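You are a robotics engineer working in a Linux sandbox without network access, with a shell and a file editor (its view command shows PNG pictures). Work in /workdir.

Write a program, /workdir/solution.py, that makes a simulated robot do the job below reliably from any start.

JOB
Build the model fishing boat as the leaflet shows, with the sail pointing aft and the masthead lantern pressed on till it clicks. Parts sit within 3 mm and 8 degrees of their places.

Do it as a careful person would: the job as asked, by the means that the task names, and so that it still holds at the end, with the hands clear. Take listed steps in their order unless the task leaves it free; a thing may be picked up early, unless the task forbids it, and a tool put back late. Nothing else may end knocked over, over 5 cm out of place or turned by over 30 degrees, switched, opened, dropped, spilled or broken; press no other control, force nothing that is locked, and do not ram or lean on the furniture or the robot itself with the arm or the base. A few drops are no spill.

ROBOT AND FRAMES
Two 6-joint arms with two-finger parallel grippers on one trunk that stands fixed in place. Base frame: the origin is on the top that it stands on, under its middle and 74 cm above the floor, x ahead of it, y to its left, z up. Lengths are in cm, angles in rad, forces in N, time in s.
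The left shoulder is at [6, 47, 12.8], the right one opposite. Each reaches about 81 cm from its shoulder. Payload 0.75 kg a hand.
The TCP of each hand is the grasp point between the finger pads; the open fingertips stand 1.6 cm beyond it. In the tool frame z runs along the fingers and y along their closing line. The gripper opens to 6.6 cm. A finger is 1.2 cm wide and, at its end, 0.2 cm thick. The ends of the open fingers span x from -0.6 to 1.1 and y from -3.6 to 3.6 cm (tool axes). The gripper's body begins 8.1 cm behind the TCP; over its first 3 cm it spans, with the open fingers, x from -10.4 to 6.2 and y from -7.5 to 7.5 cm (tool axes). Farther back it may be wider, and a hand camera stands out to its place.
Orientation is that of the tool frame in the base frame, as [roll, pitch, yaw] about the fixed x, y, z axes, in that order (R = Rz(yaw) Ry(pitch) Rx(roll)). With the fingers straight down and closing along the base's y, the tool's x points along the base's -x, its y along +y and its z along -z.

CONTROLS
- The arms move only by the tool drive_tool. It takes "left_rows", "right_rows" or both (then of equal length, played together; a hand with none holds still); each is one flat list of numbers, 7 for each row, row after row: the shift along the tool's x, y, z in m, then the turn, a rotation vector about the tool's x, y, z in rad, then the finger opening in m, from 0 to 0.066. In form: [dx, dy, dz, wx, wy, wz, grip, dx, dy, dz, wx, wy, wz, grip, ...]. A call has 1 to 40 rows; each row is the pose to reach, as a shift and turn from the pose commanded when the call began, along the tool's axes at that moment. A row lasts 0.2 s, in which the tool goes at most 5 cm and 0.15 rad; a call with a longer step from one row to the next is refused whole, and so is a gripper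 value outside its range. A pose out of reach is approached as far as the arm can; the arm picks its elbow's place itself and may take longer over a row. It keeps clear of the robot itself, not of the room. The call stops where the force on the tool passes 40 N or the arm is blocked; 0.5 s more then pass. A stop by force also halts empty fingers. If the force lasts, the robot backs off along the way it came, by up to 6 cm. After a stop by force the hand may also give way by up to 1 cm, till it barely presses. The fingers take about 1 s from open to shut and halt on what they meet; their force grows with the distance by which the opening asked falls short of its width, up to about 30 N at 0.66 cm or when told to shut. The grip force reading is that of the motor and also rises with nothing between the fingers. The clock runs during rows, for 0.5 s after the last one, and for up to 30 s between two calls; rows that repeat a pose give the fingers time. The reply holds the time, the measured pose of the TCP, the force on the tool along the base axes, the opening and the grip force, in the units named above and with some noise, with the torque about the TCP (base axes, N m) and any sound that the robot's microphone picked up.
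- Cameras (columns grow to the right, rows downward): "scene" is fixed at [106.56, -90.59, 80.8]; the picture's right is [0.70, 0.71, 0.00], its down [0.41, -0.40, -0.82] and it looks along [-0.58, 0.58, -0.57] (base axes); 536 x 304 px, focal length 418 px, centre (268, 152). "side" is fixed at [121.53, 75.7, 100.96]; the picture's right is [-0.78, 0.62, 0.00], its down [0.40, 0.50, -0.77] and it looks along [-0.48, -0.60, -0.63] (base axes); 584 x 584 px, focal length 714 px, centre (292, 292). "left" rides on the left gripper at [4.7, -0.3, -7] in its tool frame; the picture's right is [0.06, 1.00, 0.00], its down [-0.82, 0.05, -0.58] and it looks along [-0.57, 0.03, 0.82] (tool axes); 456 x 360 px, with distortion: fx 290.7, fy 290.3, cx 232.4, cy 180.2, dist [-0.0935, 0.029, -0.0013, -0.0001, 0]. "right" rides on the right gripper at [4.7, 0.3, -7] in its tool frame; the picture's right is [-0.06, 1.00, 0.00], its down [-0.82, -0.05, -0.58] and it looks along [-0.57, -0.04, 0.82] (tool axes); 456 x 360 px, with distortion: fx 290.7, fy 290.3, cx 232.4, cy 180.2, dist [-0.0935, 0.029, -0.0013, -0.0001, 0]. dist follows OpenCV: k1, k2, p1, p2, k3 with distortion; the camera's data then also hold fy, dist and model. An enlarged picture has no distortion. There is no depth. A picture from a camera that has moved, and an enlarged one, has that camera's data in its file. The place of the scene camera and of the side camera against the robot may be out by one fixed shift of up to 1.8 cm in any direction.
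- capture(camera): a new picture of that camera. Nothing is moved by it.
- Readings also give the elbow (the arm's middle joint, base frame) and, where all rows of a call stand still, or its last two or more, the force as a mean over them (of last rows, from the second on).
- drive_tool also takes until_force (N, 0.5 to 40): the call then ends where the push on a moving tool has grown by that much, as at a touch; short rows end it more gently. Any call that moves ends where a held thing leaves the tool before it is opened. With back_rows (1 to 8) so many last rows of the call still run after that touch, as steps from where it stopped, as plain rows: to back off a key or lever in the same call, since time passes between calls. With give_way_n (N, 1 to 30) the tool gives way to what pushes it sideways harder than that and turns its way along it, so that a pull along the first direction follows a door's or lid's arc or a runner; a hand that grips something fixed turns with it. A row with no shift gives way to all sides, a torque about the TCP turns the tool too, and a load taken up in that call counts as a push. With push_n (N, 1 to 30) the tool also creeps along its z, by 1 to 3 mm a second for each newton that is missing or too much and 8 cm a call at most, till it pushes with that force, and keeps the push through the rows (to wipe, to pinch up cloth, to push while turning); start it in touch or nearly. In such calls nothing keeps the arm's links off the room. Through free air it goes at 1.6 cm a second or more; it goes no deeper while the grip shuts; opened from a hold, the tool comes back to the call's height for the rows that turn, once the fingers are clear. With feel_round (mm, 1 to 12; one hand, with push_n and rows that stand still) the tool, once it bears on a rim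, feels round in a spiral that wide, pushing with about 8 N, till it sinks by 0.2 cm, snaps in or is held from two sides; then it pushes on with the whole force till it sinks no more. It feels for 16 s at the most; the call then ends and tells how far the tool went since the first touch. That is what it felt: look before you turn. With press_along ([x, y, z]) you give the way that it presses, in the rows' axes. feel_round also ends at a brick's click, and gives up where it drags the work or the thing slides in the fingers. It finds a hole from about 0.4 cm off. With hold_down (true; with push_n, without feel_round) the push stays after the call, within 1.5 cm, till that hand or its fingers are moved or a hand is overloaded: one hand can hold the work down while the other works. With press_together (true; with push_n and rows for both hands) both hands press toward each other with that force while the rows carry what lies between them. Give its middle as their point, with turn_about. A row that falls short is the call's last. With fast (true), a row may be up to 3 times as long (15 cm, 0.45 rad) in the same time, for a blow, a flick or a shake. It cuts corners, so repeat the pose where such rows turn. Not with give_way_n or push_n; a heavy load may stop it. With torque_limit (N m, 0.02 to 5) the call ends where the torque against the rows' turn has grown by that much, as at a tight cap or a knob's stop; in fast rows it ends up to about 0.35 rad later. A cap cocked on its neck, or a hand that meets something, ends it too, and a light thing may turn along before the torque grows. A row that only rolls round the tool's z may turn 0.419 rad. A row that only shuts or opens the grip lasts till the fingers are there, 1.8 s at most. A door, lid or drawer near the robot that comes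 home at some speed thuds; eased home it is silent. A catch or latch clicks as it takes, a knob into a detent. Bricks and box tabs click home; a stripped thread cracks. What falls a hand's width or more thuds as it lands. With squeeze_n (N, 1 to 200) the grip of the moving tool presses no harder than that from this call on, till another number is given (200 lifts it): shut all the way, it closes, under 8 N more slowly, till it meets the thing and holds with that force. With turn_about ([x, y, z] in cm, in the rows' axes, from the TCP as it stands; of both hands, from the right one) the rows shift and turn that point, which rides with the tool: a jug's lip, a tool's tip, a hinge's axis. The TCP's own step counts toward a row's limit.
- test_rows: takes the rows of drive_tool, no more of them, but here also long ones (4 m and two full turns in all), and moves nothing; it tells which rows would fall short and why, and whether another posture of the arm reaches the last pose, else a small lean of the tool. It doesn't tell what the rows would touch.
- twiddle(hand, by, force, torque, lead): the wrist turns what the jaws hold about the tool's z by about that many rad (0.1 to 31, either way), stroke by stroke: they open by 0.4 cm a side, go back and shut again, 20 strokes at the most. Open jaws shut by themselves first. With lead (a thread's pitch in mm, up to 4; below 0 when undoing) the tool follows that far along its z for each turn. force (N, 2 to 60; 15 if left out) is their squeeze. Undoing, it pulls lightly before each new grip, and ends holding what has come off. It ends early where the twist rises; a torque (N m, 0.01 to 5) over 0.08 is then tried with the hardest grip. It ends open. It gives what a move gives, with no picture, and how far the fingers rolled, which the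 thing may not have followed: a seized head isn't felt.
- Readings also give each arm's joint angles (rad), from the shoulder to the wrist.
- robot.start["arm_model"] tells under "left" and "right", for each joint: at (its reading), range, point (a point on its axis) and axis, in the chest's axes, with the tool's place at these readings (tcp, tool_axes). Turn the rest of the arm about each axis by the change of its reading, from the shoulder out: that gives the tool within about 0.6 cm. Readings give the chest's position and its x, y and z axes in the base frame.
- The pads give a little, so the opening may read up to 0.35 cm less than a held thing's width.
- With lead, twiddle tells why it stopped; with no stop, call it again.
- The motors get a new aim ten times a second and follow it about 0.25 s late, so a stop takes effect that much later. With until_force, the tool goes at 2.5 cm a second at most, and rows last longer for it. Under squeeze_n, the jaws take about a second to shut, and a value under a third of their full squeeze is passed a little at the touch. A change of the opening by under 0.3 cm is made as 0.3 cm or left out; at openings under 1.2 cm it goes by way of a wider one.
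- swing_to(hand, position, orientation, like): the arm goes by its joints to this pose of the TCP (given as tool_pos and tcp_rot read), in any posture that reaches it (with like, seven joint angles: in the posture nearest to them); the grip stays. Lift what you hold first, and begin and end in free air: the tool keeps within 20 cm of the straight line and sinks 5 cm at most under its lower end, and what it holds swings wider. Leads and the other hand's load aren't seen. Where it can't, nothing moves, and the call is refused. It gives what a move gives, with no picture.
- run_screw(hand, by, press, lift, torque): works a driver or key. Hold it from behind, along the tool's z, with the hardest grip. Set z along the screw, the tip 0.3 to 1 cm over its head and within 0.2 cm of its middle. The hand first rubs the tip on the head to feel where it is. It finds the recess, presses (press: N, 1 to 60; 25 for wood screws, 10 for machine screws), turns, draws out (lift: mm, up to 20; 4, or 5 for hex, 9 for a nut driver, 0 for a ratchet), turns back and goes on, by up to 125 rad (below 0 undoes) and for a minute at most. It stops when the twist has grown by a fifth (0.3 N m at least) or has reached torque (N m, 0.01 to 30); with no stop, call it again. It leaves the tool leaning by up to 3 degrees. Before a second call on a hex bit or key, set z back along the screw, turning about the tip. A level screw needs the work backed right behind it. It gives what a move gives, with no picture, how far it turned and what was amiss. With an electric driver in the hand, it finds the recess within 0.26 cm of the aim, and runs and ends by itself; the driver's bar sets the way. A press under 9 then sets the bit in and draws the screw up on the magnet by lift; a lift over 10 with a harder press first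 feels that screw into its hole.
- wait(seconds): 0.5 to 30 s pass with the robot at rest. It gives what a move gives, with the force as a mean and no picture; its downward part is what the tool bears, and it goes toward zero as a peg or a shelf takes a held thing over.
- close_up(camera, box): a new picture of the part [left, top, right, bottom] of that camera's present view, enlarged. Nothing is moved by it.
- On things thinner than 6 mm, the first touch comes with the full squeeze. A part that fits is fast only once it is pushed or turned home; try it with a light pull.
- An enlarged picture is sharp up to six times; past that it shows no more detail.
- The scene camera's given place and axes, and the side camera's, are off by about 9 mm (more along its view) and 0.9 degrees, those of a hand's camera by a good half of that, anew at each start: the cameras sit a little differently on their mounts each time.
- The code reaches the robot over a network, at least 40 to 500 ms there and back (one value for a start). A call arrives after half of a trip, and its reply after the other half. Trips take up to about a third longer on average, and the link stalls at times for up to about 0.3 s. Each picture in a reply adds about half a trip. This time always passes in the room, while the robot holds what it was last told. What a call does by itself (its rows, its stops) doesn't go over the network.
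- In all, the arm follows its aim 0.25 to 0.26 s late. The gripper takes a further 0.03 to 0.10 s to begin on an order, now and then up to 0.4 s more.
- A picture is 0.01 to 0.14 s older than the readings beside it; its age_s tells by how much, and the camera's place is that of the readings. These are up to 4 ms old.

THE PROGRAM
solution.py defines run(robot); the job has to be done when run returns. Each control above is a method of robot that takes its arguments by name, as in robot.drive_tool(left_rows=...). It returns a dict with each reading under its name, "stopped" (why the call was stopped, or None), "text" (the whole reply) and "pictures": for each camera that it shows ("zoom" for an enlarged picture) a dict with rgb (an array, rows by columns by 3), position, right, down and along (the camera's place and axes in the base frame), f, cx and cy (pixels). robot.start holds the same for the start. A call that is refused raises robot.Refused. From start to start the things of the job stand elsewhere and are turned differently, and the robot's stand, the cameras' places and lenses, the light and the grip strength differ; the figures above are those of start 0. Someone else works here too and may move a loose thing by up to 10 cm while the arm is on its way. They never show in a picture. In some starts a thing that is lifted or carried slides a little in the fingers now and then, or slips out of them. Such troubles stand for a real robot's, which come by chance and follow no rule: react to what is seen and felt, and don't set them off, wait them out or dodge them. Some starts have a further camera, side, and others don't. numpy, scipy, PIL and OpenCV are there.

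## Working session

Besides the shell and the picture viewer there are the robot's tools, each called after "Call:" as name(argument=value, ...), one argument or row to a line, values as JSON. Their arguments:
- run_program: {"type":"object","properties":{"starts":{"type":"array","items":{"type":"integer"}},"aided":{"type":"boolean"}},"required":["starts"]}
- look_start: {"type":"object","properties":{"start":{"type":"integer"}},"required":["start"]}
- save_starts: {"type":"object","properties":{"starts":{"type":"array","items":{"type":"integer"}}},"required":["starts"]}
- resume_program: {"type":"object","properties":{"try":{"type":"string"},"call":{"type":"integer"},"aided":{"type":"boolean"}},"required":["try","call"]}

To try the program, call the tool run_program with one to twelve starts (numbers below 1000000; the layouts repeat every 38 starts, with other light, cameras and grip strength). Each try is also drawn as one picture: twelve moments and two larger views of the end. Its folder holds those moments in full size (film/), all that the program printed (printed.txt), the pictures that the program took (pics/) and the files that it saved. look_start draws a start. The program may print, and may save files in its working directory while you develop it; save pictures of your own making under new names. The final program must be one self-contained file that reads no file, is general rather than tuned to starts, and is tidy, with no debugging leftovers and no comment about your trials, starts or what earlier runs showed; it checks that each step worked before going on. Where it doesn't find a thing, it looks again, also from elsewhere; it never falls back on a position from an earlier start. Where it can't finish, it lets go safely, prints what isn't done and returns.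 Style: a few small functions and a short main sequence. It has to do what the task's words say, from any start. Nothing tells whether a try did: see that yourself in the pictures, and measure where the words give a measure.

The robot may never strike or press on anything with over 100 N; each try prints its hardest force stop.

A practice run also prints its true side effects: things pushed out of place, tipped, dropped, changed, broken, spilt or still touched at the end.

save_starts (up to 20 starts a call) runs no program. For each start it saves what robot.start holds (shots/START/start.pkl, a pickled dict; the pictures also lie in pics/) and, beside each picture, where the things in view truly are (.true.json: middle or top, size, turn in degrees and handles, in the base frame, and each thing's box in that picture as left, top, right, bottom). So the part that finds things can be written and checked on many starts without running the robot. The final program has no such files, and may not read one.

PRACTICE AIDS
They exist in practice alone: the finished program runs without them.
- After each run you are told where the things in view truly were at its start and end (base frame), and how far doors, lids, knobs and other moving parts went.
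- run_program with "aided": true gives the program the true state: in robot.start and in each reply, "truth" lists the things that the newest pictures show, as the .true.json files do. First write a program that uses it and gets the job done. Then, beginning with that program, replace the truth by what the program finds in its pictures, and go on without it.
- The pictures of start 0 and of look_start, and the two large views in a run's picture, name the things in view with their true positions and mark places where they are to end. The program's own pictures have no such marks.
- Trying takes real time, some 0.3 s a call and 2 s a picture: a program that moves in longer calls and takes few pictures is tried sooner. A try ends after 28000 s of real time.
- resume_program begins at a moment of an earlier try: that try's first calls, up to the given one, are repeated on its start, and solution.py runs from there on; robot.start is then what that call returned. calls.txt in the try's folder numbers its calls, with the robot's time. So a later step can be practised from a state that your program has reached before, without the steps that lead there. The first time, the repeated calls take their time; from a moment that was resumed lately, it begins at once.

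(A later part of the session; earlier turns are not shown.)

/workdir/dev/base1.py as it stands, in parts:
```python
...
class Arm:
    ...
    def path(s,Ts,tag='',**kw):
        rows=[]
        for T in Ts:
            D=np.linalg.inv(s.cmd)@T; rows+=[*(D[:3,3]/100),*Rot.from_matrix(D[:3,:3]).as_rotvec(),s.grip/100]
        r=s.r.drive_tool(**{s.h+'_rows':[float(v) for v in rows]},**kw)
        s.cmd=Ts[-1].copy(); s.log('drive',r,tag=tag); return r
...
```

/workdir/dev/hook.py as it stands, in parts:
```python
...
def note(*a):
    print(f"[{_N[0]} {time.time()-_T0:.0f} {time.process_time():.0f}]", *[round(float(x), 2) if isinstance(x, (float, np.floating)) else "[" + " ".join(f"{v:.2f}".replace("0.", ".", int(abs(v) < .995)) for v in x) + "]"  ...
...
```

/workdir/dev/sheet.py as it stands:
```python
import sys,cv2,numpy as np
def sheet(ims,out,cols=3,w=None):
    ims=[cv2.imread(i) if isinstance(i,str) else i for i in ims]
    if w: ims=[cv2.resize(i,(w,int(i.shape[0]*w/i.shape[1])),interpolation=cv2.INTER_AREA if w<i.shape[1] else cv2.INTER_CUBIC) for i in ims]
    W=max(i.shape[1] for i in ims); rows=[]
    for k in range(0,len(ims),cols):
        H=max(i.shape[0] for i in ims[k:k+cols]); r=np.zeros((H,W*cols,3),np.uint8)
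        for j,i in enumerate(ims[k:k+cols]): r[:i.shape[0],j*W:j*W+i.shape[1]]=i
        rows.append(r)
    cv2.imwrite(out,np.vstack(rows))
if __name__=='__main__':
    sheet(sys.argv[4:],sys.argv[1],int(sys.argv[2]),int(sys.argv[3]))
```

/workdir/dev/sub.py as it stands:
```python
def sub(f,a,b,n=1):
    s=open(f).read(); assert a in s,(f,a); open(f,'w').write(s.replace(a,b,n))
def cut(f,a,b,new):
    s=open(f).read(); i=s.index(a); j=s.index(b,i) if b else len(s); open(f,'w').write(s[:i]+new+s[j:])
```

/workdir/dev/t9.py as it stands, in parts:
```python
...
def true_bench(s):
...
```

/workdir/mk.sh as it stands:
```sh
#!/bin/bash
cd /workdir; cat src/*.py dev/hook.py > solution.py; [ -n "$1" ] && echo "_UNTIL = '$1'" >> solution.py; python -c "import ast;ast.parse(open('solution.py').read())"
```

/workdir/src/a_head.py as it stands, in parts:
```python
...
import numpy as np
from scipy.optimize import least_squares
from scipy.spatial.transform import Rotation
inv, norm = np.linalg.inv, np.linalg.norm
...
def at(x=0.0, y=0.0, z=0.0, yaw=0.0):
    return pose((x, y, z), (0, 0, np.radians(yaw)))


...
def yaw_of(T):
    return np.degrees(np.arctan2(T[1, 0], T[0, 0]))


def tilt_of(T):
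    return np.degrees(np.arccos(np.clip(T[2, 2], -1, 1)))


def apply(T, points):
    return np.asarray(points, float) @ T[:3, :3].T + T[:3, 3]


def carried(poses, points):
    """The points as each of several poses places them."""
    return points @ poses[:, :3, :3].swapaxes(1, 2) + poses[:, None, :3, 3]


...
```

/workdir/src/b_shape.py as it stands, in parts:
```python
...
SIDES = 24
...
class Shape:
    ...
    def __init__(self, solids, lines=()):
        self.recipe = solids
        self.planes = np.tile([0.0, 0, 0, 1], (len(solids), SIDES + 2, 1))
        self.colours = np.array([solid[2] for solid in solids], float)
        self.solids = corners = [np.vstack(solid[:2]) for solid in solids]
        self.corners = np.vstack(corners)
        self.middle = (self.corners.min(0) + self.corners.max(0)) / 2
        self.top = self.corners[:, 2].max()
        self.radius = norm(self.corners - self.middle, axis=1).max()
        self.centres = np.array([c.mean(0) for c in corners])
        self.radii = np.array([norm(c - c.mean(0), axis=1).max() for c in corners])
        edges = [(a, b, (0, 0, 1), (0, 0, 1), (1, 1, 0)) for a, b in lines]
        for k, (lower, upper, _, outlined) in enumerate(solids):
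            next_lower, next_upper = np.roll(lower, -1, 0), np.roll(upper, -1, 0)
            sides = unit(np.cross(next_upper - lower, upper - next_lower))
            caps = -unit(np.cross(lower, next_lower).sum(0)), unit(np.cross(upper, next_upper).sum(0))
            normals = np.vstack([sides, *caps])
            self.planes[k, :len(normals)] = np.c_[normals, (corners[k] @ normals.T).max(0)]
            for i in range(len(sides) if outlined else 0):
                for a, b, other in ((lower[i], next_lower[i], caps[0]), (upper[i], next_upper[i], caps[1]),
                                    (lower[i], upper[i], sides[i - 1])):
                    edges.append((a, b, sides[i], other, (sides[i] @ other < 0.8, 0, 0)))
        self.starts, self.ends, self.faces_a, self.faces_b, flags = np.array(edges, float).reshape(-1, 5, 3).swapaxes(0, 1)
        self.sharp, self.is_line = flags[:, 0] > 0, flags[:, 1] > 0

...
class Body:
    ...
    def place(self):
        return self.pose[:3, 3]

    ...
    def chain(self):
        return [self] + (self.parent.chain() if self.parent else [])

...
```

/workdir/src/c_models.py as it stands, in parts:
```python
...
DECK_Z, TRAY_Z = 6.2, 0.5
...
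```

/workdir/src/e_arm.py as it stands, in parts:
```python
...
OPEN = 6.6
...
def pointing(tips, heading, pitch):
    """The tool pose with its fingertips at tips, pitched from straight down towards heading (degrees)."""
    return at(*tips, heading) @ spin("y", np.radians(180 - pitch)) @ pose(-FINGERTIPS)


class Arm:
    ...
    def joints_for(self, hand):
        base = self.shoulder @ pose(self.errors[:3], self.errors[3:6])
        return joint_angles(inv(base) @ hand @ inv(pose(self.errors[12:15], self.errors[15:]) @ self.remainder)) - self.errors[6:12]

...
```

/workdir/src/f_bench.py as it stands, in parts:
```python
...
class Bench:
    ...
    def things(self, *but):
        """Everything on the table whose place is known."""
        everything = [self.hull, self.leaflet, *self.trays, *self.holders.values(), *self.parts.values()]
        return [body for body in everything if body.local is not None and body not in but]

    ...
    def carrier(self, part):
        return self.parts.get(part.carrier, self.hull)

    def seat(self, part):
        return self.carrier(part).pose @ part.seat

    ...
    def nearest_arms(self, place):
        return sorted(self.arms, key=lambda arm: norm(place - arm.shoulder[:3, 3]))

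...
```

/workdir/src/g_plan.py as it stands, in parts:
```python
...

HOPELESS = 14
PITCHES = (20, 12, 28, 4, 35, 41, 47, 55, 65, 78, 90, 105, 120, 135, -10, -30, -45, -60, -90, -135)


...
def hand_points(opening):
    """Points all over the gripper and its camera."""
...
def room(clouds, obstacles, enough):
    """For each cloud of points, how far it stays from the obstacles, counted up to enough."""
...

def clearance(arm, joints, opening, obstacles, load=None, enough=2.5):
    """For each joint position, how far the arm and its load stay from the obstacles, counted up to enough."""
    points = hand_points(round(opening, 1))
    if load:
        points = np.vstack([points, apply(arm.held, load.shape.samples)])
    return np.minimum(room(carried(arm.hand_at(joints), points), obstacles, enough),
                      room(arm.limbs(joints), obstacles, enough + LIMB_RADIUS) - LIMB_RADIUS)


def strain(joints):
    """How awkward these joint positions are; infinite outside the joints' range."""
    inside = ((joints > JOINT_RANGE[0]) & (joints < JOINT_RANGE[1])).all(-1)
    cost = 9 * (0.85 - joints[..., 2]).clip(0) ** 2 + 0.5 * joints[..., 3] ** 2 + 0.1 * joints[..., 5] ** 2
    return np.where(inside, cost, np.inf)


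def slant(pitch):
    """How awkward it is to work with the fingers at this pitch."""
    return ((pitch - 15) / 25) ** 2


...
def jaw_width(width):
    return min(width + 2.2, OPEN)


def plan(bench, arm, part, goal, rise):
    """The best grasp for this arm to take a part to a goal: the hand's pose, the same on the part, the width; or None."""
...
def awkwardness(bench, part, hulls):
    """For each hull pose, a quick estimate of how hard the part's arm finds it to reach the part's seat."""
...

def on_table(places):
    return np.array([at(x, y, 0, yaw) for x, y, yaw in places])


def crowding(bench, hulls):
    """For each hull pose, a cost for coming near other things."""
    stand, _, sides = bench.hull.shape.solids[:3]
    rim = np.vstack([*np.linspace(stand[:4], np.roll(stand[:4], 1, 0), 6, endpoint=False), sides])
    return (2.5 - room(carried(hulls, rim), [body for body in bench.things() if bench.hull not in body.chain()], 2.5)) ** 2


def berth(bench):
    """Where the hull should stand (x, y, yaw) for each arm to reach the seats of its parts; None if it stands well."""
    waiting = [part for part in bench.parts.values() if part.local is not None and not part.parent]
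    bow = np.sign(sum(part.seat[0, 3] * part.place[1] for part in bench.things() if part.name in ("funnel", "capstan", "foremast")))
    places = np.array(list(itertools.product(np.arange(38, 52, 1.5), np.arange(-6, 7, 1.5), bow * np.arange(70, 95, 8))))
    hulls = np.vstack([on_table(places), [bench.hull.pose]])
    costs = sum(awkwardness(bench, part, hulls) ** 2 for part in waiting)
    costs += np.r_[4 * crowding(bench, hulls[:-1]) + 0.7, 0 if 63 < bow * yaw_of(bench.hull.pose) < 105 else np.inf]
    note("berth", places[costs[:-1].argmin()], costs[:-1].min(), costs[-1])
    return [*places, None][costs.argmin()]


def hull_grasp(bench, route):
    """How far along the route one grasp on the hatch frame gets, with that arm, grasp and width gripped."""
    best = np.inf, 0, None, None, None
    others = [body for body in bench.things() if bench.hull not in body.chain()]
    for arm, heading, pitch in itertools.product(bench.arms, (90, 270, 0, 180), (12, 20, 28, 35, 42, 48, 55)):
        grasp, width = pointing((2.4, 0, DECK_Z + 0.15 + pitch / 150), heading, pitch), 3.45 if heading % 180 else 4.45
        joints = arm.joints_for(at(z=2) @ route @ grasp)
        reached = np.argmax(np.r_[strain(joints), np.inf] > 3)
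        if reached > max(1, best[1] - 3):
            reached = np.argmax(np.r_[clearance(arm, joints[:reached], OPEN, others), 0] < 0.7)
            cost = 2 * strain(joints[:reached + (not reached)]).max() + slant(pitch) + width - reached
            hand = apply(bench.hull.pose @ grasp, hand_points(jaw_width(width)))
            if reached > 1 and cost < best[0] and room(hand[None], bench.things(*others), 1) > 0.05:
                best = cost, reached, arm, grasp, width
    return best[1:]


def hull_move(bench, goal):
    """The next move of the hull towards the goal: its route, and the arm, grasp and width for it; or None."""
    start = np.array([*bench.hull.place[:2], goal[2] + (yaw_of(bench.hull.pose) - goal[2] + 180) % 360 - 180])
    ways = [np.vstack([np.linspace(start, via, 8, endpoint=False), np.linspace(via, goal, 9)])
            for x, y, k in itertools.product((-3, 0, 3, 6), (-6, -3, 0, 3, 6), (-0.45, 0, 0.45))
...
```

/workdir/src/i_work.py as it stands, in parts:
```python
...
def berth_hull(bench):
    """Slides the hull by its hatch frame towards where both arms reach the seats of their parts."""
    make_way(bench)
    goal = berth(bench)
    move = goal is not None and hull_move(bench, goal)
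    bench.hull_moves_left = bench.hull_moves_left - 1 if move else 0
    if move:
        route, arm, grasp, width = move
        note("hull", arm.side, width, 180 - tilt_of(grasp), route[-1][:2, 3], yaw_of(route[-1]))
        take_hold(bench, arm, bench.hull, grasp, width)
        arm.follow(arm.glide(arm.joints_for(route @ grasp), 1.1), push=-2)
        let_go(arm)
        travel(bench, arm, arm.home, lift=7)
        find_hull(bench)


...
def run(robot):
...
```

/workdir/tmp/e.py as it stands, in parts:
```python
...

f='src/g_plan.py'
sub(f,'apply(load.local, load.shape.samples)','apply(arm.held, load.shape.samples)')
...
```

```bash
cd /workdir && cat > dev/t13.py <<'E'
from t9 import *
import ld
L=[]
ld.note=lambda *a:L.append(a)
def berthing(b):
    out=''
    for k in range(5):
        g=berth(b)
        if g is None: break
        m=hull_move(b,g)
        if not m: out+=' FAIL'; break
        r,a,gr,w=m
        out+=f' {a.side[0]} p{180-tilt_of(gr):.0f} w{w:.0f} n{len(r)}'; b.hull.local=r[-1]
    return out
if __name__=='__main__':
  np.set_printoptions(precision=1)
  for s in (range(38)[int(sys.argv[1])::2] if len(sys.argv)==2 else map(int,sys.argv[2:])):
    b=true_bench(s); t=time.time()
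    out=f'{b.hull.place[:2]} {yaw_of(b.hull.pose):.0f}'+berthing(b)
    t=time.time()-t; out+=f' {b.hull.place[:2]} {yaw_of(b.hull.pose):.0f}'; t2=time.time()
    for p in b.parts.values():
        a=b.nearest_arms(p.place)[0]; r=plan(b,a,p,b.seat(p),p.travel+2)
        out+=f' {L[-1][-1]:.1f}'+(f'/{180-tilt_of(r[1]):.0f}' if r else 'X')
        p.parent=b.carrier(p); p.local=p.seat
    print(s,out,round(t,1),round(time.time()-t2),flush=True)
E
(python dev/t13.py 0 > tmp/o0.txt 2>&1 &  python dev/t13.py 1 > tmp/o1.txt 2>&1; wait); sort -n tmp/o0.txt tmp/o1.txt
```

```text
0 [49. -5.] 90 l p42 w4 n17 [41.  3.] 70 1.7/20 0.8/20 2.7/20 2.3/20 3.2/28 5.1/20 0.1/20 1.4/41 1.3/20 2.0/4 0.0/12 2.0/12 1.8/12 1.6 13
1 [49.3 -1.9] -170 r p42 w3 n12 l p12 w3 n17 [39.5  6. ] 78 1.8/20 0.9/20 2.8/20 2.8/28 3.7/28 5.5/20 0.1/20 1.1/35 1.2/20 2.0/4 0.0/12 2.0/12 1.6/12 3.1 12
2 [49.4 -7.8] -7 r p55 w4 n10 l p28 w3 n17 [39.5  1.5] 78 1.3/12 0.6/12 2.4/12 2.1/20 2.5/20 4.6/12 0.1/20 2.0/41 1.3/20 2.0/4 0.0/12 2.0/20 1.6/12 2.5 14
3 [49. -5.] 90 l p42 w4 n17 [42.5  1.5] 70 1.6/20 0.8/20 2.7/20 2.2/20 3.1/28 4.6/12 0.1/20 2.0/41 1.6/20 2.0/4 0.0/20 2.0/20 1.9/20 2.0 11
4 [44.  0.] 90 l p20 w3 n17 [41.   4.5] 86 2.1/20 1.3/20 3.1/20 2.6/20 3.2/28 5.1/20 0.1/20 1.9/41 1.2/20 2.0/10 0.0/12 1.8/12 1.6/12 1.9 15
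5 [49.  5.] 90 l p20 w3 n17 [41.  6.] 70 2.0/20 1.1/20 2.9/20 2.8/28 4.3/28 5.1/20 0.1/20 1.0/35 1.4/20 2.0/10 0.0/12 1.8/12 1.6/12 1.4 12
6 [51.6 -6.3] 165 l p48 w4 n17 [41.  6.] 78 2.2/20 1.3/20 3.1/20 2.8/28 3.9/35 5.1/20 0.1/20 1.2/35 1.3/20 2.0/4 0.0/12 1.8/12 1.6/12 1.6 13
7 [49. -5.] 90 l p42 w4 n17 [41.   1.5] 70 1.5/12 0.7/12 2.5/12 2.1/20 2.7/20 4.5/12 0.1/20 1.5/41 1.4/20 2.0/4 0.0/12 2.0/20 1.8/20 2.0 12
8 [49. -5.] 90 l p42 w4 n17 [42.5  0. ] 70 1.4/12 0.7/12 2.5/12 2.1/20 2.6/20 4.8/12 0.1/20 2.5/47 1.8/20 2.1/4 0.0/20 2.2/20 2.0/20 1.6 12
9 [ 49.1 -12.1] 17 r p12 w4 n12 l p20 w3 n17 [38.  3.] 86 1.6/12 0.9/12 2.6/12 2.1/20 2.5/20 5.0/12 0.1/20 1.9/41 1.1/20 2.0/4 0.0/12 2.2/20 1.8/12 3.1 13
10 [49.  0.] 90 l p35 w3 n17 [38.  6.] 78 1.7/20 0.8/20 2.7/20 2.5/20 3.3/28 5.2/20 0.1/20 1.1/35 1.3/20 2.0/10 0.0/12 1.8/12 1.6/12 1.5 12
11 [ 50.9 -12.1] 177 r p35 w3 n8 l p20 w4 n17 [38.  3.] 86 1.6/12 0.9/12 2.6/12 2.1/20 2.5/20 4.6/12 0.1/20 1.8/41 1.1/20 2.0/4 0.0/12 2.2/20 1.7/12 3.4 13
12 [49. -5.] 90 l p42 w4 n17 [39.5  3. ] 70 1.6/12 0.8/12 2.6/12 2.2/20 2.9/20 4.9/12 0.1/20 1.2/35 1.2/20 2.0/4 0.0/12 2.0/20 1.6/12 1.4 13
13 [49. -5.] 90 l p42 w4 n17 [39.5  0. ] 70 1.3/12 0.5/12 2.3/12 1.9/12 2.3/20 4.6/12 0.1/20 1.9/41 1.2/20 2.0/4 0.0/12 2.0/20 1.8/20 1.6 13
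14 [48.7 -9.6] 168 r p28 w3 n13 l p20 w3 n17 [39.5  3. ] 70 1.4/12 0.7/12 2.5/12 2.2/20 2.9/20 4.6/12 0.1/20 1.3/35 1.3/20 2.0/4 0.0/12 2.2/20 1.8/20 3.0 12
15 [ 47.6 -12.5] -22 r p12 w4 n17 [39.5  1.5] 70 1.3/12 0.6/12 2.4/12 2.1/20 2.5/20 4.5/12 0.1/20 1.3/41 1.2/20 2.0/4 0.0/12 2.0/20 1.7/12 1.3 13
16 [49. -5.] 90 l p42 w4 n17 [41.  0.] 70 1.3/12 0.5/12 2.3/12 2.1/12 2.4/20 4.5/12 0.1/20 2.3/41 1.4/20 2.0/4 0.0/20 2.0/20 1.9/20 1.8 12
17 [51.3  2.8] -9 l p48 w3 n17 [39.5  6. ] 78 1.8/20 0.9/20 2.8/20 2.8/28 3.7/28 5.9/28 0.1/20 1.1/35 1.3/20 2.0/4 0.0/12 1.8/12 1.6/12 1.5 13
18 [49. -5.] 90 l p42 w4 n17 [41.   1.5] 70 1.4/12 0.7/12 2.5/12 2.1/20 2.7/20 4.5/12 0.1/20 1.7/41 1.3/20 2.0/4 0.0/12 2.0/20 1.8/20 1.6 12
19 [54.  -9.6] -3 FAIL [54.  -9.6] -3 3.6/28 1.3/28 3.9/28 2.8/28 2.3/20 5.1/20 0.2/20 2.0/41 14.0X 14.0X 11.9/78 14.0X 14.0X 6.2 6
20 [49.  -6.8] 170 r p35 w3 n13 l p12 w3 n17 [39.5  6. ] 78 1.8/20 1.0/20 2.8/20 2.8/28 3.7/28 5.3/20 0.1/20 1.1/35 1.3/20 2.0/4 0.0/12 1.8/12 1.6/12 3.5 13
21 [49. -5.] 90 l p42 w4 n17 [38.  3.] 70 1.3/12 0.5/12 2.3/12 2.1/20 2.6/20 4.7/12 0.1/20 1.1/35 1.2/20 2.0/4 0.0/12 2.3/20 1.8/20 1.3 12
22 [44.6 -2.4] 25 l p28 w3 n17 [38.  6.] 70 1.6/20 0.8/20 2.7/20 2.5/20 3.7/28 4.9/12 0.1/20 0.7/28 1.3/20 2.0/10 0.0/12 1.7/4 1.6/4 1.5 13
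23 [ 51.8 -10.9] -162 r p28 w3 n13 l p20 w3 n17 [39.5  4.5] 70 1.7/20 0.9/20 2.8/20 2.4/20 3.4/28 4.9/12 0.1/20 1.0/35 1.2/20 2.0/4 0.0/12 2.0/20 1.6/12 2.6 11
24 [49. -5.] 90 l p42 w4 n17 [38.   4.5] 94 1.9/20 1.1/20 3.0/20 2.2/20 2.8/28 4.8/12 0.2/20 1.8/41 1.1/20 2.0/10 0.0/12 1.9/12 1.6/12 1.7 13
25 [49. -5.] 90 l p42 w4 n17 [39.5  1.5] 70 1.3/12 0.6/12 2.4/12 2.1/20 2.5/20 4.5/12 0.1/20 1.5/41 1.2/20 2.0/4 0.0/12 2.0/20 1.8/12 1.8 13
26 [49. -5.] 90 l p42 w4 n17 [38.  0.] 70 1.3/12 0.5/12 2.4/12 1.9/12 2.2/20 5.1/20 0.1/20 1.7/41 1.2/20 2.0/4 0.0/12 2.0/20 1.8/12 1.4 13
27 [49. -5.] 90 l p42 w4 n17 [38.  3.] 86 1.6/12 0.9/20 2.7/12 2.1/20 2.5/20 4.5/12 0.1/20 1.9/41 1.1/20 2.0/4 0.0/12 2.3/20 1.8/20 1.7 13
28 [50.5 -6.9] -174 r p28 w3 n13 l p20 w3 n17 [39.5  3. ] 70 1.5/12 0.8/12 2.5/12 2.2/20 2.9/20 4.5/12 0.1/20 1.3/35 1.3/20 2.0/4 0.0/12 2.1/20 1.7/12 2.6 11
29 [49. -5.] 90 l p42 w4 n17 [39.5  1.5] 70 1.3/12 0.6/12 2.4/12 2.1/20 2.5/20 4.9/12 0.1/20 1.5/41 1.2/20 2.0/4 0.0/12 2.0/20 1.8/12 1.7 11
30 [49. -5.] 90 l p42 w4 n17 [41.   1.5] 70 1.5/12 0.8/12 2.5/12 2.1/20 2.7/20 4.5/12 0.1/20 1.6/41 1.3/20 2.0/4 0.0/12 2.0/20 1.8/20 1.4 11
31 [ 50.1 -11.5] -172 r p28 w3 n14 l p20 w3 n17 [41.   1.5] 70 1.5/12 0.8/12 2.5/12 2.1/20 2.7/20 4.5/12 0.1/20 1.7/41 1.3/20 2.0/4 0.0/12 2.1/20 1.8/20 2.6 11
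32 [ 48.9 -12.7] -13 r p12 w4 n13 l p20 w3 n17 [39.5  0. ] 70 1.3/12 0.5/12 2.3/12 1.9/12 2.3/20 4.6/12 0.1/20 1.9/41 1.2/20 2.0/4 0.0/12 2.0/20 1.8/20 2.6 12
33 [ 50.4 -12.7] -22 r p35 w3 n5 l p35 w3 n17 [41.   1.5] 70 1.5/12 0.7/12 2.5/12 2.1/20 2.7/20 4.5/12 0.1/20 1.7/41 1.2/20 2.0/4 0.0/12 2.0/20 1.8/20 2.3 12
34 [53.6 -3.4] 22 l p42 w3 n16 [39.   5.4] 74 1.7/20 0.8/20 2.7/20 2.5/20 3.4/28 5.1/20 0.1/20 1.1/35 1.3/20 2.0/4 0.0/12 2.0/12 1.7/12 1.2 12
35 [50.9 -3.7] 12 l p42 w3 n17 [38.  6.] 94 2.2/20 1.3/20 3.1/20 2.4/20 3.0/28 5.1/20 0.2/20 1.4/35 1.2/20 2.0/10 0.0/12 1.9/12 1.6/12 1.3 13
36 [49.  0.] 90 l p35 w3 n17 [42.5  6. ] 70 2.3/20 1.3/28 3.2/20 2.9/28 4.6/28 5.4/20 0.1/20 0.9/35 1.3/20 2.0/4 0.0/12 2.0/12 1.6/12 1.4 10
37 [44.  0.] 90 l p20 w3 n17 [39.5  6. ] 78 1.9/20 1.0/20 2.9/20 2.8/28 3.7/28 5.1/20 0.1/20 1.0/35 1.3/20 2.0/4 0.0/12 1.8/4 1.6/12 1.6 13
```

```bash
cd /workdir && cat > dev/t30.py <<'E'
from t13 import *
def topview(b,extra=(),pts=()):
    im=np.full((450,800,3),255,np.uint8); P=lambda p:np.int32(np.c_[400-5*p[:,1],430-5*p[:,0]])
    for body in b.things():
        for c,col in zip(body.shape.solids,body.shape.colours):
            cv2.fillConvexPoly(im,cv2.convexHull(P(apply(body.pose,c))),tuple(int(v) for v in col[::-1]*1.3))
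    for T in extra: cv2.polylines(im,[cv2.convexHull(P(apply(T,b.hull.shape.solids[2])))],True,(0,0,255))
    for a in b.arms: cv2.circle(im,tuple(P(a.shoulder[None,:3,3])[0]),8,(0,0,0),-1)
    for p in pts:
        for q in P(p): cv2.circle(im,tuple(q),2,(255,0,0),-1)
    return im
if __name__=='__main__':
  b=true_bench(19); g=berth(b); print(g, b.leaflet.place,yaw_of(b.leaflet.pose))
  start=np.array([*b.hull.place[:2],yaw_of(b.hull.pose)]); route=on_table(np.linspace(start,g,17))
  print(crowding(b,route))
  others=[x for x in b.things() if b.hull not in x.chain()]
  a=b.arms[0]
  for heading in (0,90):
    for pitch in (12,20,28,35,48):
        gr=pointing((2.4,0,DECK_Z+.3),heading,pitch); j=a.joints_for(at(z=2)@route@gr)
        print(heading,pitch,strain(j).round(1),clearance(a,j,OPEN,others).round(1))
  cv2.imwrite('tmp/a.png',topview(b,route[::4]))
E
python dev/t30.py
```

```text
[44.   1.5 78. ] [ 23.3 -16.6   0. ] 82.0
[0.    0.    0.    0.    0.    0.    0.    0.033 0.154 0.272 0.33  0.308 0.219 0.102 0.014 0.    0.005]
0 12 [inf inf inf inf inf inf inf inf inf inf inf inf inf inf inf inf inf] [-2.7 -2.8 -2.6 -2.5 -2.7 -2.8 -2.9 -3.  -3.2 -3.3 -3.4 -3.5 -3.6 -3.5 -3.3 -3.3 -3.5]
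0 20 [2.4 1.9 1.6 1.4 1.2 1.1 1.  1.  0.9 1.  1.  1.1 1.2 1.4 1.6 2.  2.4] [-2.4 -2.3 -2.3 -2.2 -2.2 -2.1 -2.1 -2.2 -2.3 -2.4 -2.5 -2.6 -2.8 -2.9 -3.  -3.1 -3. ]
0 28 [0.5 0.4 0.3 0.2 0.1 0.1 0.  0.  0.  0.  0.  0.  0.  0.1 0.1 0.2 0.3] [-1.8 -1.4 -1.2 -1.1 -1.  -0.9 -0.9 -0.9 -0.9 -0.9 -1.  -1.1 -1.2 -1.4 -1.4 -1.4 -1.5]
0 35 [0.2 0.2 0.2 0.2 0.1 0.1 0.1 0.  0.  0.  0.  0.  0.  0.  0.1 0.1 0.1] [-1.  -0.8 -0.6 -0.5 -0.3 -0.2 -0.1 -0.   0.   0.  -0.  -0.1 -0.2 -0.3 -0.5 -0.7 -1. ]
0 48 [0.6 0.5 0.5 0.5 0.4 0.4 0.3 0.2 0.1 0.  0.  0.  0.1 0.2 0.3 0.4 0.4] [-0.7 -0.4 -0.1  0.2  0.4  0.6  0.8  0.9  1.   1.1  1.1  1.   1.   0.9  0.7  0.5  0.2]
90 12 [inf inf inf inf inf inf inf inf inf inf inf inf inf inf inf inf inf] [-1.7 -1.9 -2.  -2.2 -2.4 -2.6 -2.8 -2.7 -2.6 -2.8 -2.9 -3.1 -3.3 -3.5 -3.7 -3.8 -3.5]
90 20 [inf inf inf inf inf inf inf inf inf inf inf inf inf inf inf inf inf] [-1.2 -1.4 -1.6 -1.8 -2.  -2.2 -2.4 -2.6 -2.8 -2.8 -2.6 -2.8 -3.  -3.2 -3.4 -3.6 -3.8]
90 28 [1.5 2.3 inf inf inf inf inf inf inf inf inf inf inf inf inf inf inf] [ 0.1 -0.4 -1.  -1.3 -1.5 -1.7 -1.9 -2.2 -2.4 -2.6 -2.9 -2.8 -2.7 -3.  -3.2 -3.4 -3.7]
90 35 [0.7 1.1 1.7 inf inf inf inf inf inf inf inf inf inf inf inf inf inf] [ 0.8  0.5  0.  -0.6 -1.2 -1.4 -1.6 -1.9 -2.1 -2.3 -2.6 -2.9 -2.9 -2.8 -3.  -3.3 -3.6]
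90 48 [0.6 0.6 0.9 1.4 2.4 inf inf inf inf inf inf inf inf inf inf inf inf] [ 0.9  1.1  1.1  0.6 -0.1 -0.9 -1.1 -1.4 -1.6 -1.9 -2.2 -2.5 -2.8 -3.  -2.8 -3.1 -3.4]
```

View /workdir/tmp/a.png

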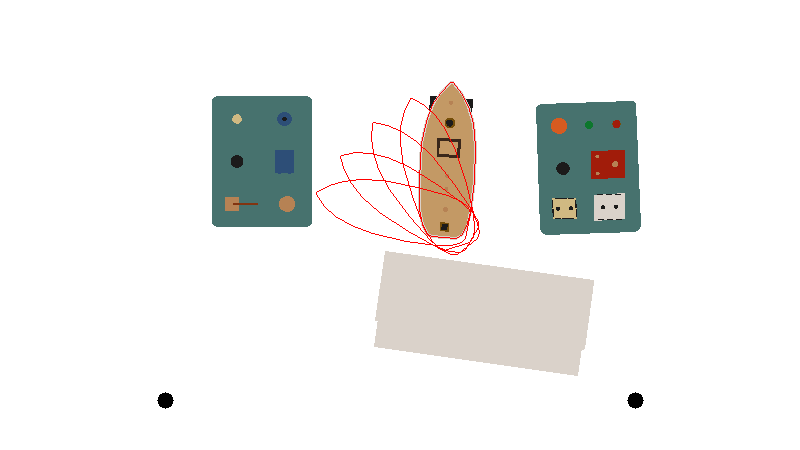

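```bash
cd /workdir && cp -r src old/src_018 && python - <<'E'
import sys; sys.path.insert(0,'dev')
from sub import *
f='src/g_plan.py'
cut(f,'def on_table(places):',None,'''def crowding(bench, hulls):
    """For each hull pose, a cost for coming near other things."""
    stand, _, sides = bench.hull.shape.solids[:3]
    rim = np.vstack([*np.linspace(stand[:4], np.roll(stand[:4], 1, 0), 4, endpoint=False), sides[20:]])
    others = [body for body in bench.things() if bench.hull not in body.chain()]
    return np.concatenate([(2.5 - room(carried(some, rim), others, 2.5)) ** 2 for some in np.array_split(hulls, 60)])


def berth_costs(bench, hulls):
    """For each hull pose, how hard it makes the remaining work. The bow has to point to the tray with its parts."""
    waiting = [part for part in bench.parts.values() if part.local is not None and not part.parent]
    bow = np.sign(sum(part.seat[0, 3] * part.place[1] for part in bench.things() if part.name in ("funnel", "capstan", "foremast")))
    yaws, costs = np.degrees(np.arctan2(bow * hulls[:, 1, 0], hulls[:, 0, 0])), np.full(len(hulls), np.inf)
    across = (abs(yaws - 84) < 21) & (abs(hulls[:, 1, 3]) < 9)
    costs[across] = sum(awkwardness(bench, part, hulls[across]) ** 2 for part in waiting) + 0.1 * (abs(yaws[across] - 82) - 12).clip(0)
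    return costs


def hull_grips(bench):
    """The ways to grip the hatch frame that the parts on the hull leave room for: arm, grasp and width."""
    boat = [body for body in bench.things() if bench.hull in body.chain()]
    for heading, pitch in itertools.product((0, 90, 180, 270), (12, 20, 28, 35, 42, 50, 58)):
        grasp, width = HATCH @ pointing((0, 0, DECK_Z + 0.15 + pitch / 150), heading, pitch), 3.45 if heading % 180 else 4.45
        if room(apply(bench.hull.pose @ grasp, hand_points(jaw_width(width)))[None], boat, 1) > 0.05:
            yield from ((arm, grasp, width) for arm in bench.arms)


def drag_costs(bench, arm, hands):
    """How awkward it is for the arm to drag the hull with the hand at each of these poses."""
    joints = arm.joints_for(hands)
    costs = strain(joints)
    tall = [body for body in bench.things() if bench.hull not in body.chain() and body.shape.top > DECK_Z]
    gaps, reached = np.zeros(len(hands)), costs < 3
    if reached.any():
        gaps[reached] = clearance(arm, joints[reached], OPEN, tall, sparse=7)
    return np.where(gaps > 0.7, costs + costs ** 2 + 0.3 * (2.5 - gaps) ** 2, np.inf)


def hull_move(bench):
    """The next drag of the hull on the cheapest way to a good berth: route, arm, grasp and width; None if it stands well.

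    The cost that remains is worked out for each grip on a grid of the hull's places and headings."""
    (x, y), yaw = apply(bench.hull.pose @ HATCH, (0, 0, 0))[:2], yaw_of(bench.hull.pose)
    grid = np.stack(np.meshgrid(x % 2 + np.arange(28, 72, 2), y % 2 + np.arange(-30, 30, 2), yaw + np.arange(-180, 180, 10), indexing="ij"), -1)
    hulls = np.array([at(x, y, 0, yaw) for x, y, yaw in grid.reshape(-1, 3)]) @ inv(HATCH)
    cell = np.unravel_index(norm(grid - (x, y, yaw), axis=-1).argmin(), grid.shape[:3])
    crowd = crowding(bench, hulls).reshape(grid.shape[:3])
    free, grips = crowd < max(3, crowd[cell] + 0.01), list(hull_grips(bench))
    berths, tolls = np.full(crowd.shape, np.inf), np.full((len(grips), *crowd.shape), np.inf)
    berths[free] = berth_costs(bench, hulls[free.ravel()]) + 4 * crowd[free]
    for toll, (arm, grasp, width) in zip(tolls, grips):
        toll[free] = 0.02 * (width - 3 + slant(180 - tilt_of(grasp)) + 2 * drag_costs(bench, arm, hulls[free.ravel()] @ grasp) + crowd[free])
    holding, resting = tolls + berths, berths
    for _ in range(40):
        holding = tolls + np.minimum(resting, minimum_filter(holding, (1, 3, 3, 3), mode="nearest"))
        resting = np.minimum(berths, 0.8 + (holding + 3 * tolls).min(0, initial=np.inf))
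    note("berth", berths[cell], resting[cell], berths.min())
    if resting[cell] == berths[cell]:
        return None
    k, way = (holding + 3 * tolls)[:, *cell].argmin(), [grid[cell]]
    while holding[k][cell] < tolls[k][cell] + resting[cell]:
        near = itertools.product(*(range(max(i - 1, 0), min(i + 2, n)) for i, n in zip(cell, crowd.shape)))
        cell = min(near, key=lambda other: holding[k][other])
        way.append(grid[cell])
    way = [way[0], *np.add(way[1:], way[:-1]) / 2, way[-1]]
    return np.array([at(x, y, 0, yaw) for x, y, yaw in way]) @ inv(HATCH), *grips[k]
''')
sub(f,'HOPELESS = 14\n','HOPELESS = 14\nHATCH = at(2.4)\n')
sub(f,'load=None, enough=2.5):','load=None, enough=2.5, sparse=1):')
sub(f,'points = hand_points(round(opening, 1))','points = hand_points(round(opening, 1))[::sparse]')
sub('src/a_head.py','from scipy.optimize','from scipy.ndimage import minimum_filter\nfrom scipy.optimize')
sub('src/i_work.py','''    goal = berth(bench)
    move = goal is not None and hull_move(bench, goal)
''','''    move = hull_move(bench)
''')
sub('dev/t13.py','''        g=berth(b)
        if g is None: break
        m=hull_move(b,g)
        if not m: out+=' FAIL'; break
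''','''        m=hull_move(b)
        if not m: out+=' c%.1f/%.1f'%(L[-1][1],L[-1][3]); break
''')
E
/usr/bin/time -v python dev/t13.py x 19 0 1 2>&1 | grep -v "^\s" ; python - <<'E'
import sys; sys.path.insert(0,'/workdir/dev')
from t13 import *
import cProfile,pstats,resource
b=true_bench(19)
cProfile.run('hull_move(b)','/tmp/p'); pstats.Stats('/tmp/p').sort_stats('cumtime').print_stats(12); print(resource.getrusage(0).ru_maxrss)
E
```

```text
bash: line 304: /usr/bin/time: No such file or directory
Sun Jan  3 09:07:20 2027    /tmp/p

         338872 function calls (338864 primitive calls) in 9.970 seconds

   Ordered by: cumulative time
   List reduced from 211 to 12 due to restriction <12>

   ncalls  tottime  percall  cumtime  percall filename:lineno(function)
        1    0.000    0.000    9.970    9.970 {built-in method builtins.exec}
        1    0.000    0.000    9.970    9.970 <string>:1(<module>)
        1    0.370    0.370    9.969    9.969 /workdir/src/g_plan.py:193(hull_move)
      189    0.480    0.003    7.516    0.040 /workdir/src/g_plan.py:22(room)
       44    0.010    0.000    5.743    0.131 /workdir/src/g_plan.py:182(drag_costs)
       44    0.009    0.000    5.517    0.125 /workdir/src/g_plan.py:34(clearance)
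      942    4.428    0.005    5.450    0.006 /workdir/src/b_shape.py:87(distance)
     4035    1.845    0.000    1.845    0.000 {method 'reduce' of 'numpy.ufunc' objects}
        1    0.001    0.001    1.658    1.658 /workdir/src/g_plan.py:155(crowding)
        1    0.000    0.000    0.797    0.797 /workdir/src/g_plan.py:163(berth_costs)
        2    0.000    0.000    0.796    0.398 {built-in method builtins.sum}


351100
```

```bash
cd /workdir && python - <<'E'
import sys; sys.path.insert(0,'dev')
from sub import *
sub('src/b_shape.py','(len(solids), SIDES + 2, 1))','(len(solids), max(len(solid[0]) for solid in solids) + 2, 1))')
E
(python dev/t13.py 0 > tmp/o0.txt 2>&1 &  python dev/t13.py 1 > tmp/o1.txt 2>&1; wait); sort -n tmp/o0.txt tmp/o1.txt
```

```text
0 [49. -5.] 90 l p42 w4 n6 c0.6/0.6 [40.2  3.1] 70 1.7/20 0.8/20 2.7/12 2.2/20 3.1/20 5.1/20 0.1/20 1.3/35 1.3/20 2.0/4 0.0/12 1.9/12 1.6/12 15.7 9
1 [49.3 -1.9] -170 l p28 w3 n12 c0.3/0.3 [36.9  7.3] 90 2.0/20 1.2/20 3.0/20 2.6/20 3.2/28 5.5/20 0.1/20 1.1/35 1.2/20 2.0/10 0.0/12 2.0/12 1.6/12 13.8 9
2 [49.4 -7.8] -7 r p28 w3 n7 l p20 w3 n10 c1.8/1.8 [39.5  1.5] 83 1.4/12 0.7/12 2.5/12 2.1/20 2.4/20 4.6/12 0.1/20 2.4/41 1.3/20 2.0/10 0.0/12 2.0/20 1.6/12 19.9 11
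3 [49. -5.] 90 l p42 w4 n6 c1.0/1.0 [40.6  3. ] 80 1.7/20 0.8/20 2.7/20 2.2/20 2.9/28 4.7/12 0.1/20 1.9/41 1.3/20 2.0/4 0.0/12 2.0/20 1.6/12 14.9 9
4 [44.  0.] 90 l p20 w3 n4 c0.9/0.9 [43.2  4.1] 70 1.9/20 1.1/20 2.9/20 2.8/28 4.0/28 5.1/20 0.1/20 1.5/41 1.3/20 2.0/4 0.0/12 2.0/20 1.8/20 12.0 10
5 [49.  5.] 90 l p20 w3 n5 c0.5/0.5 [42.2  5.1] 70 2.0/20 1.1/20 3.0/20 2.8/28 4.2/35 5.1/20 0.1/20 1.2/35 1.4/20 2.0/4 0.0/12 1.9/12 1.6/12 16.2 8
6 [51.6 -6.3] 165 r p20 w3 n10 l p20 w3 n6 c0.4/0.4 [39.1  5.9] 85 2.0/20 1.1/20 3.0/20 2.6/20 3.3/28 5.1/20 0.1/20 1.3/35 1.3/20 2.0/10 0.0/12 1.8/12 1.6/12 21.6 10
7 [49. -5.] 90 l p42 w4 n6 c1.2/1.2 [40.6  3. ] 80 1.7/20 0.9/20 2.8/20 2.2/20 2.9/28 4.7/12 0.1/20 1.8/41 1.3/20 2.0/10 0.0/12 2.0/20 1.6/12 14.8 10
8 [49. -5.] 90 l p42 w4 n7 c2.3/2.3 [39.  1.] 90 1.5/12 0.8/12 2.5/12 2.0/12 2.2/20 4.8/12 0.2/20 2.8/47 1.1/20 2.0/10 0.0/12 2.0/20 1.6/12 14.3 11
9 [ 49.1 -12.1] 17 r p12 w4 n7 l p20 w3 n5 c1.0/1.0 [37.3  2.2] 87 1.4/12 0.7/12 2.4/12 2.0/12 2.3/20 4.9/12 0.1/20 2.0/41 1.1/20 2.0/4 0.0/12 2.2/20 1.8/12 25.9 10
10 [49.  0.] 90 l p28 w3 n7 c0.2/0.2 [38.6  6. ] 80 1.8/20 0.9/20 2.8/20 2.6/20 3.4/28 5.2/20 0.1/20 1.1/35 1.3/20 2.0/10 0.0/12 1.8/12 1.6/12 16.7 10
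11 [ 50.9 -12.1] 177 r p20 w3 n9 l p20 w4 n6 c1.1/1.1 [41.6  1.8] 67 1.6/12 0.8/20 2.6/12 2.2/20 3.1/28 4.7/12 0.1/20 1.4/41 1.3/20 2.0/4 0.0/20 2.2/20 1.8/20 21.7 8
12 [49. -5.] 90 l p42 w4 n6 c0.6/0.6 [40.2  3.1] 70 1.7/20 0.9/20 2.7/12 2.2/20 3.1/20 4.9/12 0.1/20 1.3/35 1.2/20 2.0/4 0.0/12 2.0/20 1.6/12 17.8 9
13 [49. -5.] 90 r p28 w3 n9 c1.7/1.5 [35.  1.] 90 1.3/12 0.5/12 2.3/4 1.8/12 1.9/12 4.6/12 0.2/20 2.1/41 1.1/20 2.0/10 0.0/12 2.0/20 1.6/12 14.5 13
14 [48.7 -9.6] 168 r p12 w3 n9 l p12 w3 n4 c0.8/0.8 [36.3  2.5] 88 1.3/12 0.5/12 2.3/12 1.9/12 2.2/20 4.6/12 0.1/20 1.8/41 1.2/20 2.0/4 0.0/12 2.2/20 1.8/20 21.6 11
15 [ 47.6 -12.5] -22 r p12 w4 n12 c1.4/0.7 [37.3  0.3] 78 1.3/12 0.5/12 2.4/12 1.8/12 2.0/12 4.5/12 0.1/20 2.0/41 1.2/20 2.0/10 0.0/12 2.0/20 1.6/12 16.9 11
16 [49. -5.] 90 l p42 w4 n7 c1.5/1.5 [38.6  1. ] 80 1.3/12 0.5/12 2.3/12 1.9/12 2.3/20 4.5/12 0.1/20 2.2/41 1.2/20 2.0/10 0.0/12 2.0/20 1.6/12 13.6 11
17 [51.3  2.8] -9 l p50 w3 n10 c0.4/0.3 [40.9  6.2] 71 1.9/20 1.0/20 2.9/20 2.8/28 4.3/35 5.9/28 0.1/20 0.9/35 1.3/20 2.0/10 0.0/12 1.8/12 1.6/12 15.0 10
18 [49. -5.] 90 l p42 w4 n7 c0.8/0.8 [38.6  3. ] 80 1.5/12 0.8/12 2.6/12 2.1/20 2.6/20 4.5/12 0.1/20 1.7/41 1.3/20 2.0/10 0.0/12 2.0/12 1.6/12 16.5 13
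19 [54.  -9.6] -3 r p42 w3 n5 l p50 w3 n9 c3.1/3.1 [43.9  1.9] 77 2.5/28 1.5/28 3.4/28 2.8/28 3.7/35 5.1/20 0.1/20 2.7/47 1.3/20 2.0/4 0.0/20 2.0/20 1.8/20 25.3 11
20 [49.  -6.8] 170 r p20 w3 n10 l p12 w3 n5 c0.4/0.4 [41.8  5.4] 70 1.9/20 1.1/20 2.9/20 2.8/28 4.2/35 5.3/20 0.1/20 1.1/35 1.3/20 2.0/4 0.0/12 1.8/12 1.6/12 21.4 9
21 [49. -5.] 90 l p35 w4 n10 c0.1/0.1 [33.  7.] 90 1.7/20 0.8/20 2.7/20 2.2/20 2.8/20 4.8/12 0.1/20 0.7/28 1.1/20 2.0/4 0.0/12 2.3/20 1.8/20 19.6 10
22 [44.6 -2.4] 25 l p28 w3 n7 c0.1/0.1 [36.2  6.3] 75 1.6/20 0.7/20 2.7/20 2.3/20 3.3/28 4.7/12 0.1/20 0.7/28 1.3/20 2.0/4 0.0/12 1.7/4 1.5/4 16.8 11
23 [ 51.8 -10.9] -162 r p20 w3 n12 l p12 w3 n5 c0.5/0.5 [40.6  4.1] 68 1.7/20 0.9/20 2.8/20 2.5/20 3.6/28 5.0/12 0.1/20 1.0/35 1.2/20 2.0/4 0.0/12 2.0/20 1.7/12 25.6 9
24 [49. -5.] 90 l p42 w4 n6 c0.8/0.8 [42.2  3.1] 70 1.7/20 1.0/20 2.8/20 2.5/20 3.5/28 4.9/12 0.1/20 1.5/41 1.2/20 2.0/4 0.0/12 2.0/20 1.8/20 16.7 11
25 [49. -5.] 90 l p42 w4 n6 c0.9/0.8 [40.2  1.1] 70 1.3/12 0.6/12 2.4/12 2.1/20 2.5/20 4.5/12 0.1/20 1.7/41 1.2/20 2.0/4 0.0/12 2.0/20 1.8/20 15.3 10
26 [49. -5.] 90 r p28 w3 n10 c0.8/0.8 [33.  1.] 90 1.2/4 0.6/12 2.3/4 1.8/12 2.0/12 5.1/20 0.1/20 1.9/41 1.1/20 2.0/10 0.0/12 2.0/20 1.6/12 16.6 13
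27 [49. -5.] 90 l p42 w4 n6 c1.0/1.0 [40.6  3. ] 80 1.8/20 0.9/20 2.8/20 2.2/20 2.9/28 4.7/12 0.1/20 1.9/41 1.1/20 2.0/4 0.0/12 2.3/20 1.8/20 16.1 9
28 [50.5 -6.9] -174 r p28 w3 n12 c1.5/0.8 [35.9  0.5] 86 1.3/4 0.5/12 2.3/4 1.8/12 1.9/12 4.5/12 0.1/20 2.3/41 1.2/20 2.0/4 0.0/12 2.1/20 1.7/12 15.6 11
29 [49. -5.] 90 l p42 w4 n6 c0.9/0.9 [40.2  1.1] 70 1.3/12 0.6/12 2.4/12 2.1/20 2.5/20 4.9/12 0.1/20 1.7/41 1.2/20 2.0/4 0.0/12 2.0/20 1.8/20 16.5 10
30 [49. -5.] 90 l p42 w4 n7 c0.8/0.8 [38.6  3. ] 80 1.6/12 0.9/12 2.6/12 2.1/20 2.6/20 4.5/12 0.1/20 1.6/41 1.2/20 2.0/10 0.0/12 2.0/12 1.6/12 16.9 10
31 [ 50.1 -11.5] -172 r p12 w3 n11 l p20 w3 n4 c1.0/1.0 [39.2  1.8] 78 1.4/12 0.7/12 2.5/12 2.1/20 2.5/20 4.5/12 0.1/20 1.9/41 1.2/20 2.0/4 0.0/12 2.1/20 1.7/12 24.4 9
32 [ 48.9 -12.7] -13 r p12 w4 n13 c1.9/1.3 [35.1  0.4] 87 1.2/4 0.5/12 2.3/4 1.8/12 1.8/12 4.6/12 0.1/20 2.2/41 1.1/20 2.0/10 0.0/12 2.0/20 1.6/12 15.2 13
33 [ 50.4 -12.7] -22 r p20 w3 n7 l p35 w3 n7 c1.1/1.1 [40.1  2.1] 78 1.6/12 0.8/12 2.6/12 2.1/20 2.6/20 4.5/12 0.1/20 2.0/41 1.1/20 2.0/4 0.0/12 2.0/20 1.7/12 22.2 10
34 [53.6 -3.4] 22 r p50 w4 n10 c0.2/0.2 [39.1  5.2] 72 1.6/20 0.8/20 2.7/20 2.5/20 3.5/28 5.1/20 0.1/20 1.1/35 1.3/20 2.0/4 0.0/12 2.0/12 1.7/12 15.6 10
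35 [50.9 -3.7] 12 l p42 w3 n8 c0.9/0.8 [42.5  4.5] 72 1.9/20 1.0/20 2.9/20 2.8/28 4.0/35 5.1/20 0.1/20 1.4/41 1.3/20 2.0/4 0.0/12 2.0/20 1.7/12 13.1 9
36 [49.  0.] 90 l p28 w3 n5 c0.5/0.5 [42.2  6.1] 70 2.2/20 1.3/28 3.2/20 2.9/28 4.6/28 5.3/20 0.1/20 0.9/35 1.3/20 2.0/4 0.0/12 2.0/12 1.6/12 14.1 9
37 [44.  0.] 90 l p20 w3 n6 c0.2/0.2 [36.  6.] 90 1.8/20 0.9/20 2.8/20 2.2/20 2.9/28 4.8/12 0.1/20 1.2/35 1.2/20 2.0/10 0.0/12 1.7/4 1.5/4 15.6 11
```

```bash
cd /workdir && rm -f tmp/abort tmp/stop && ./mk.sh
```

```text
(no output)
```

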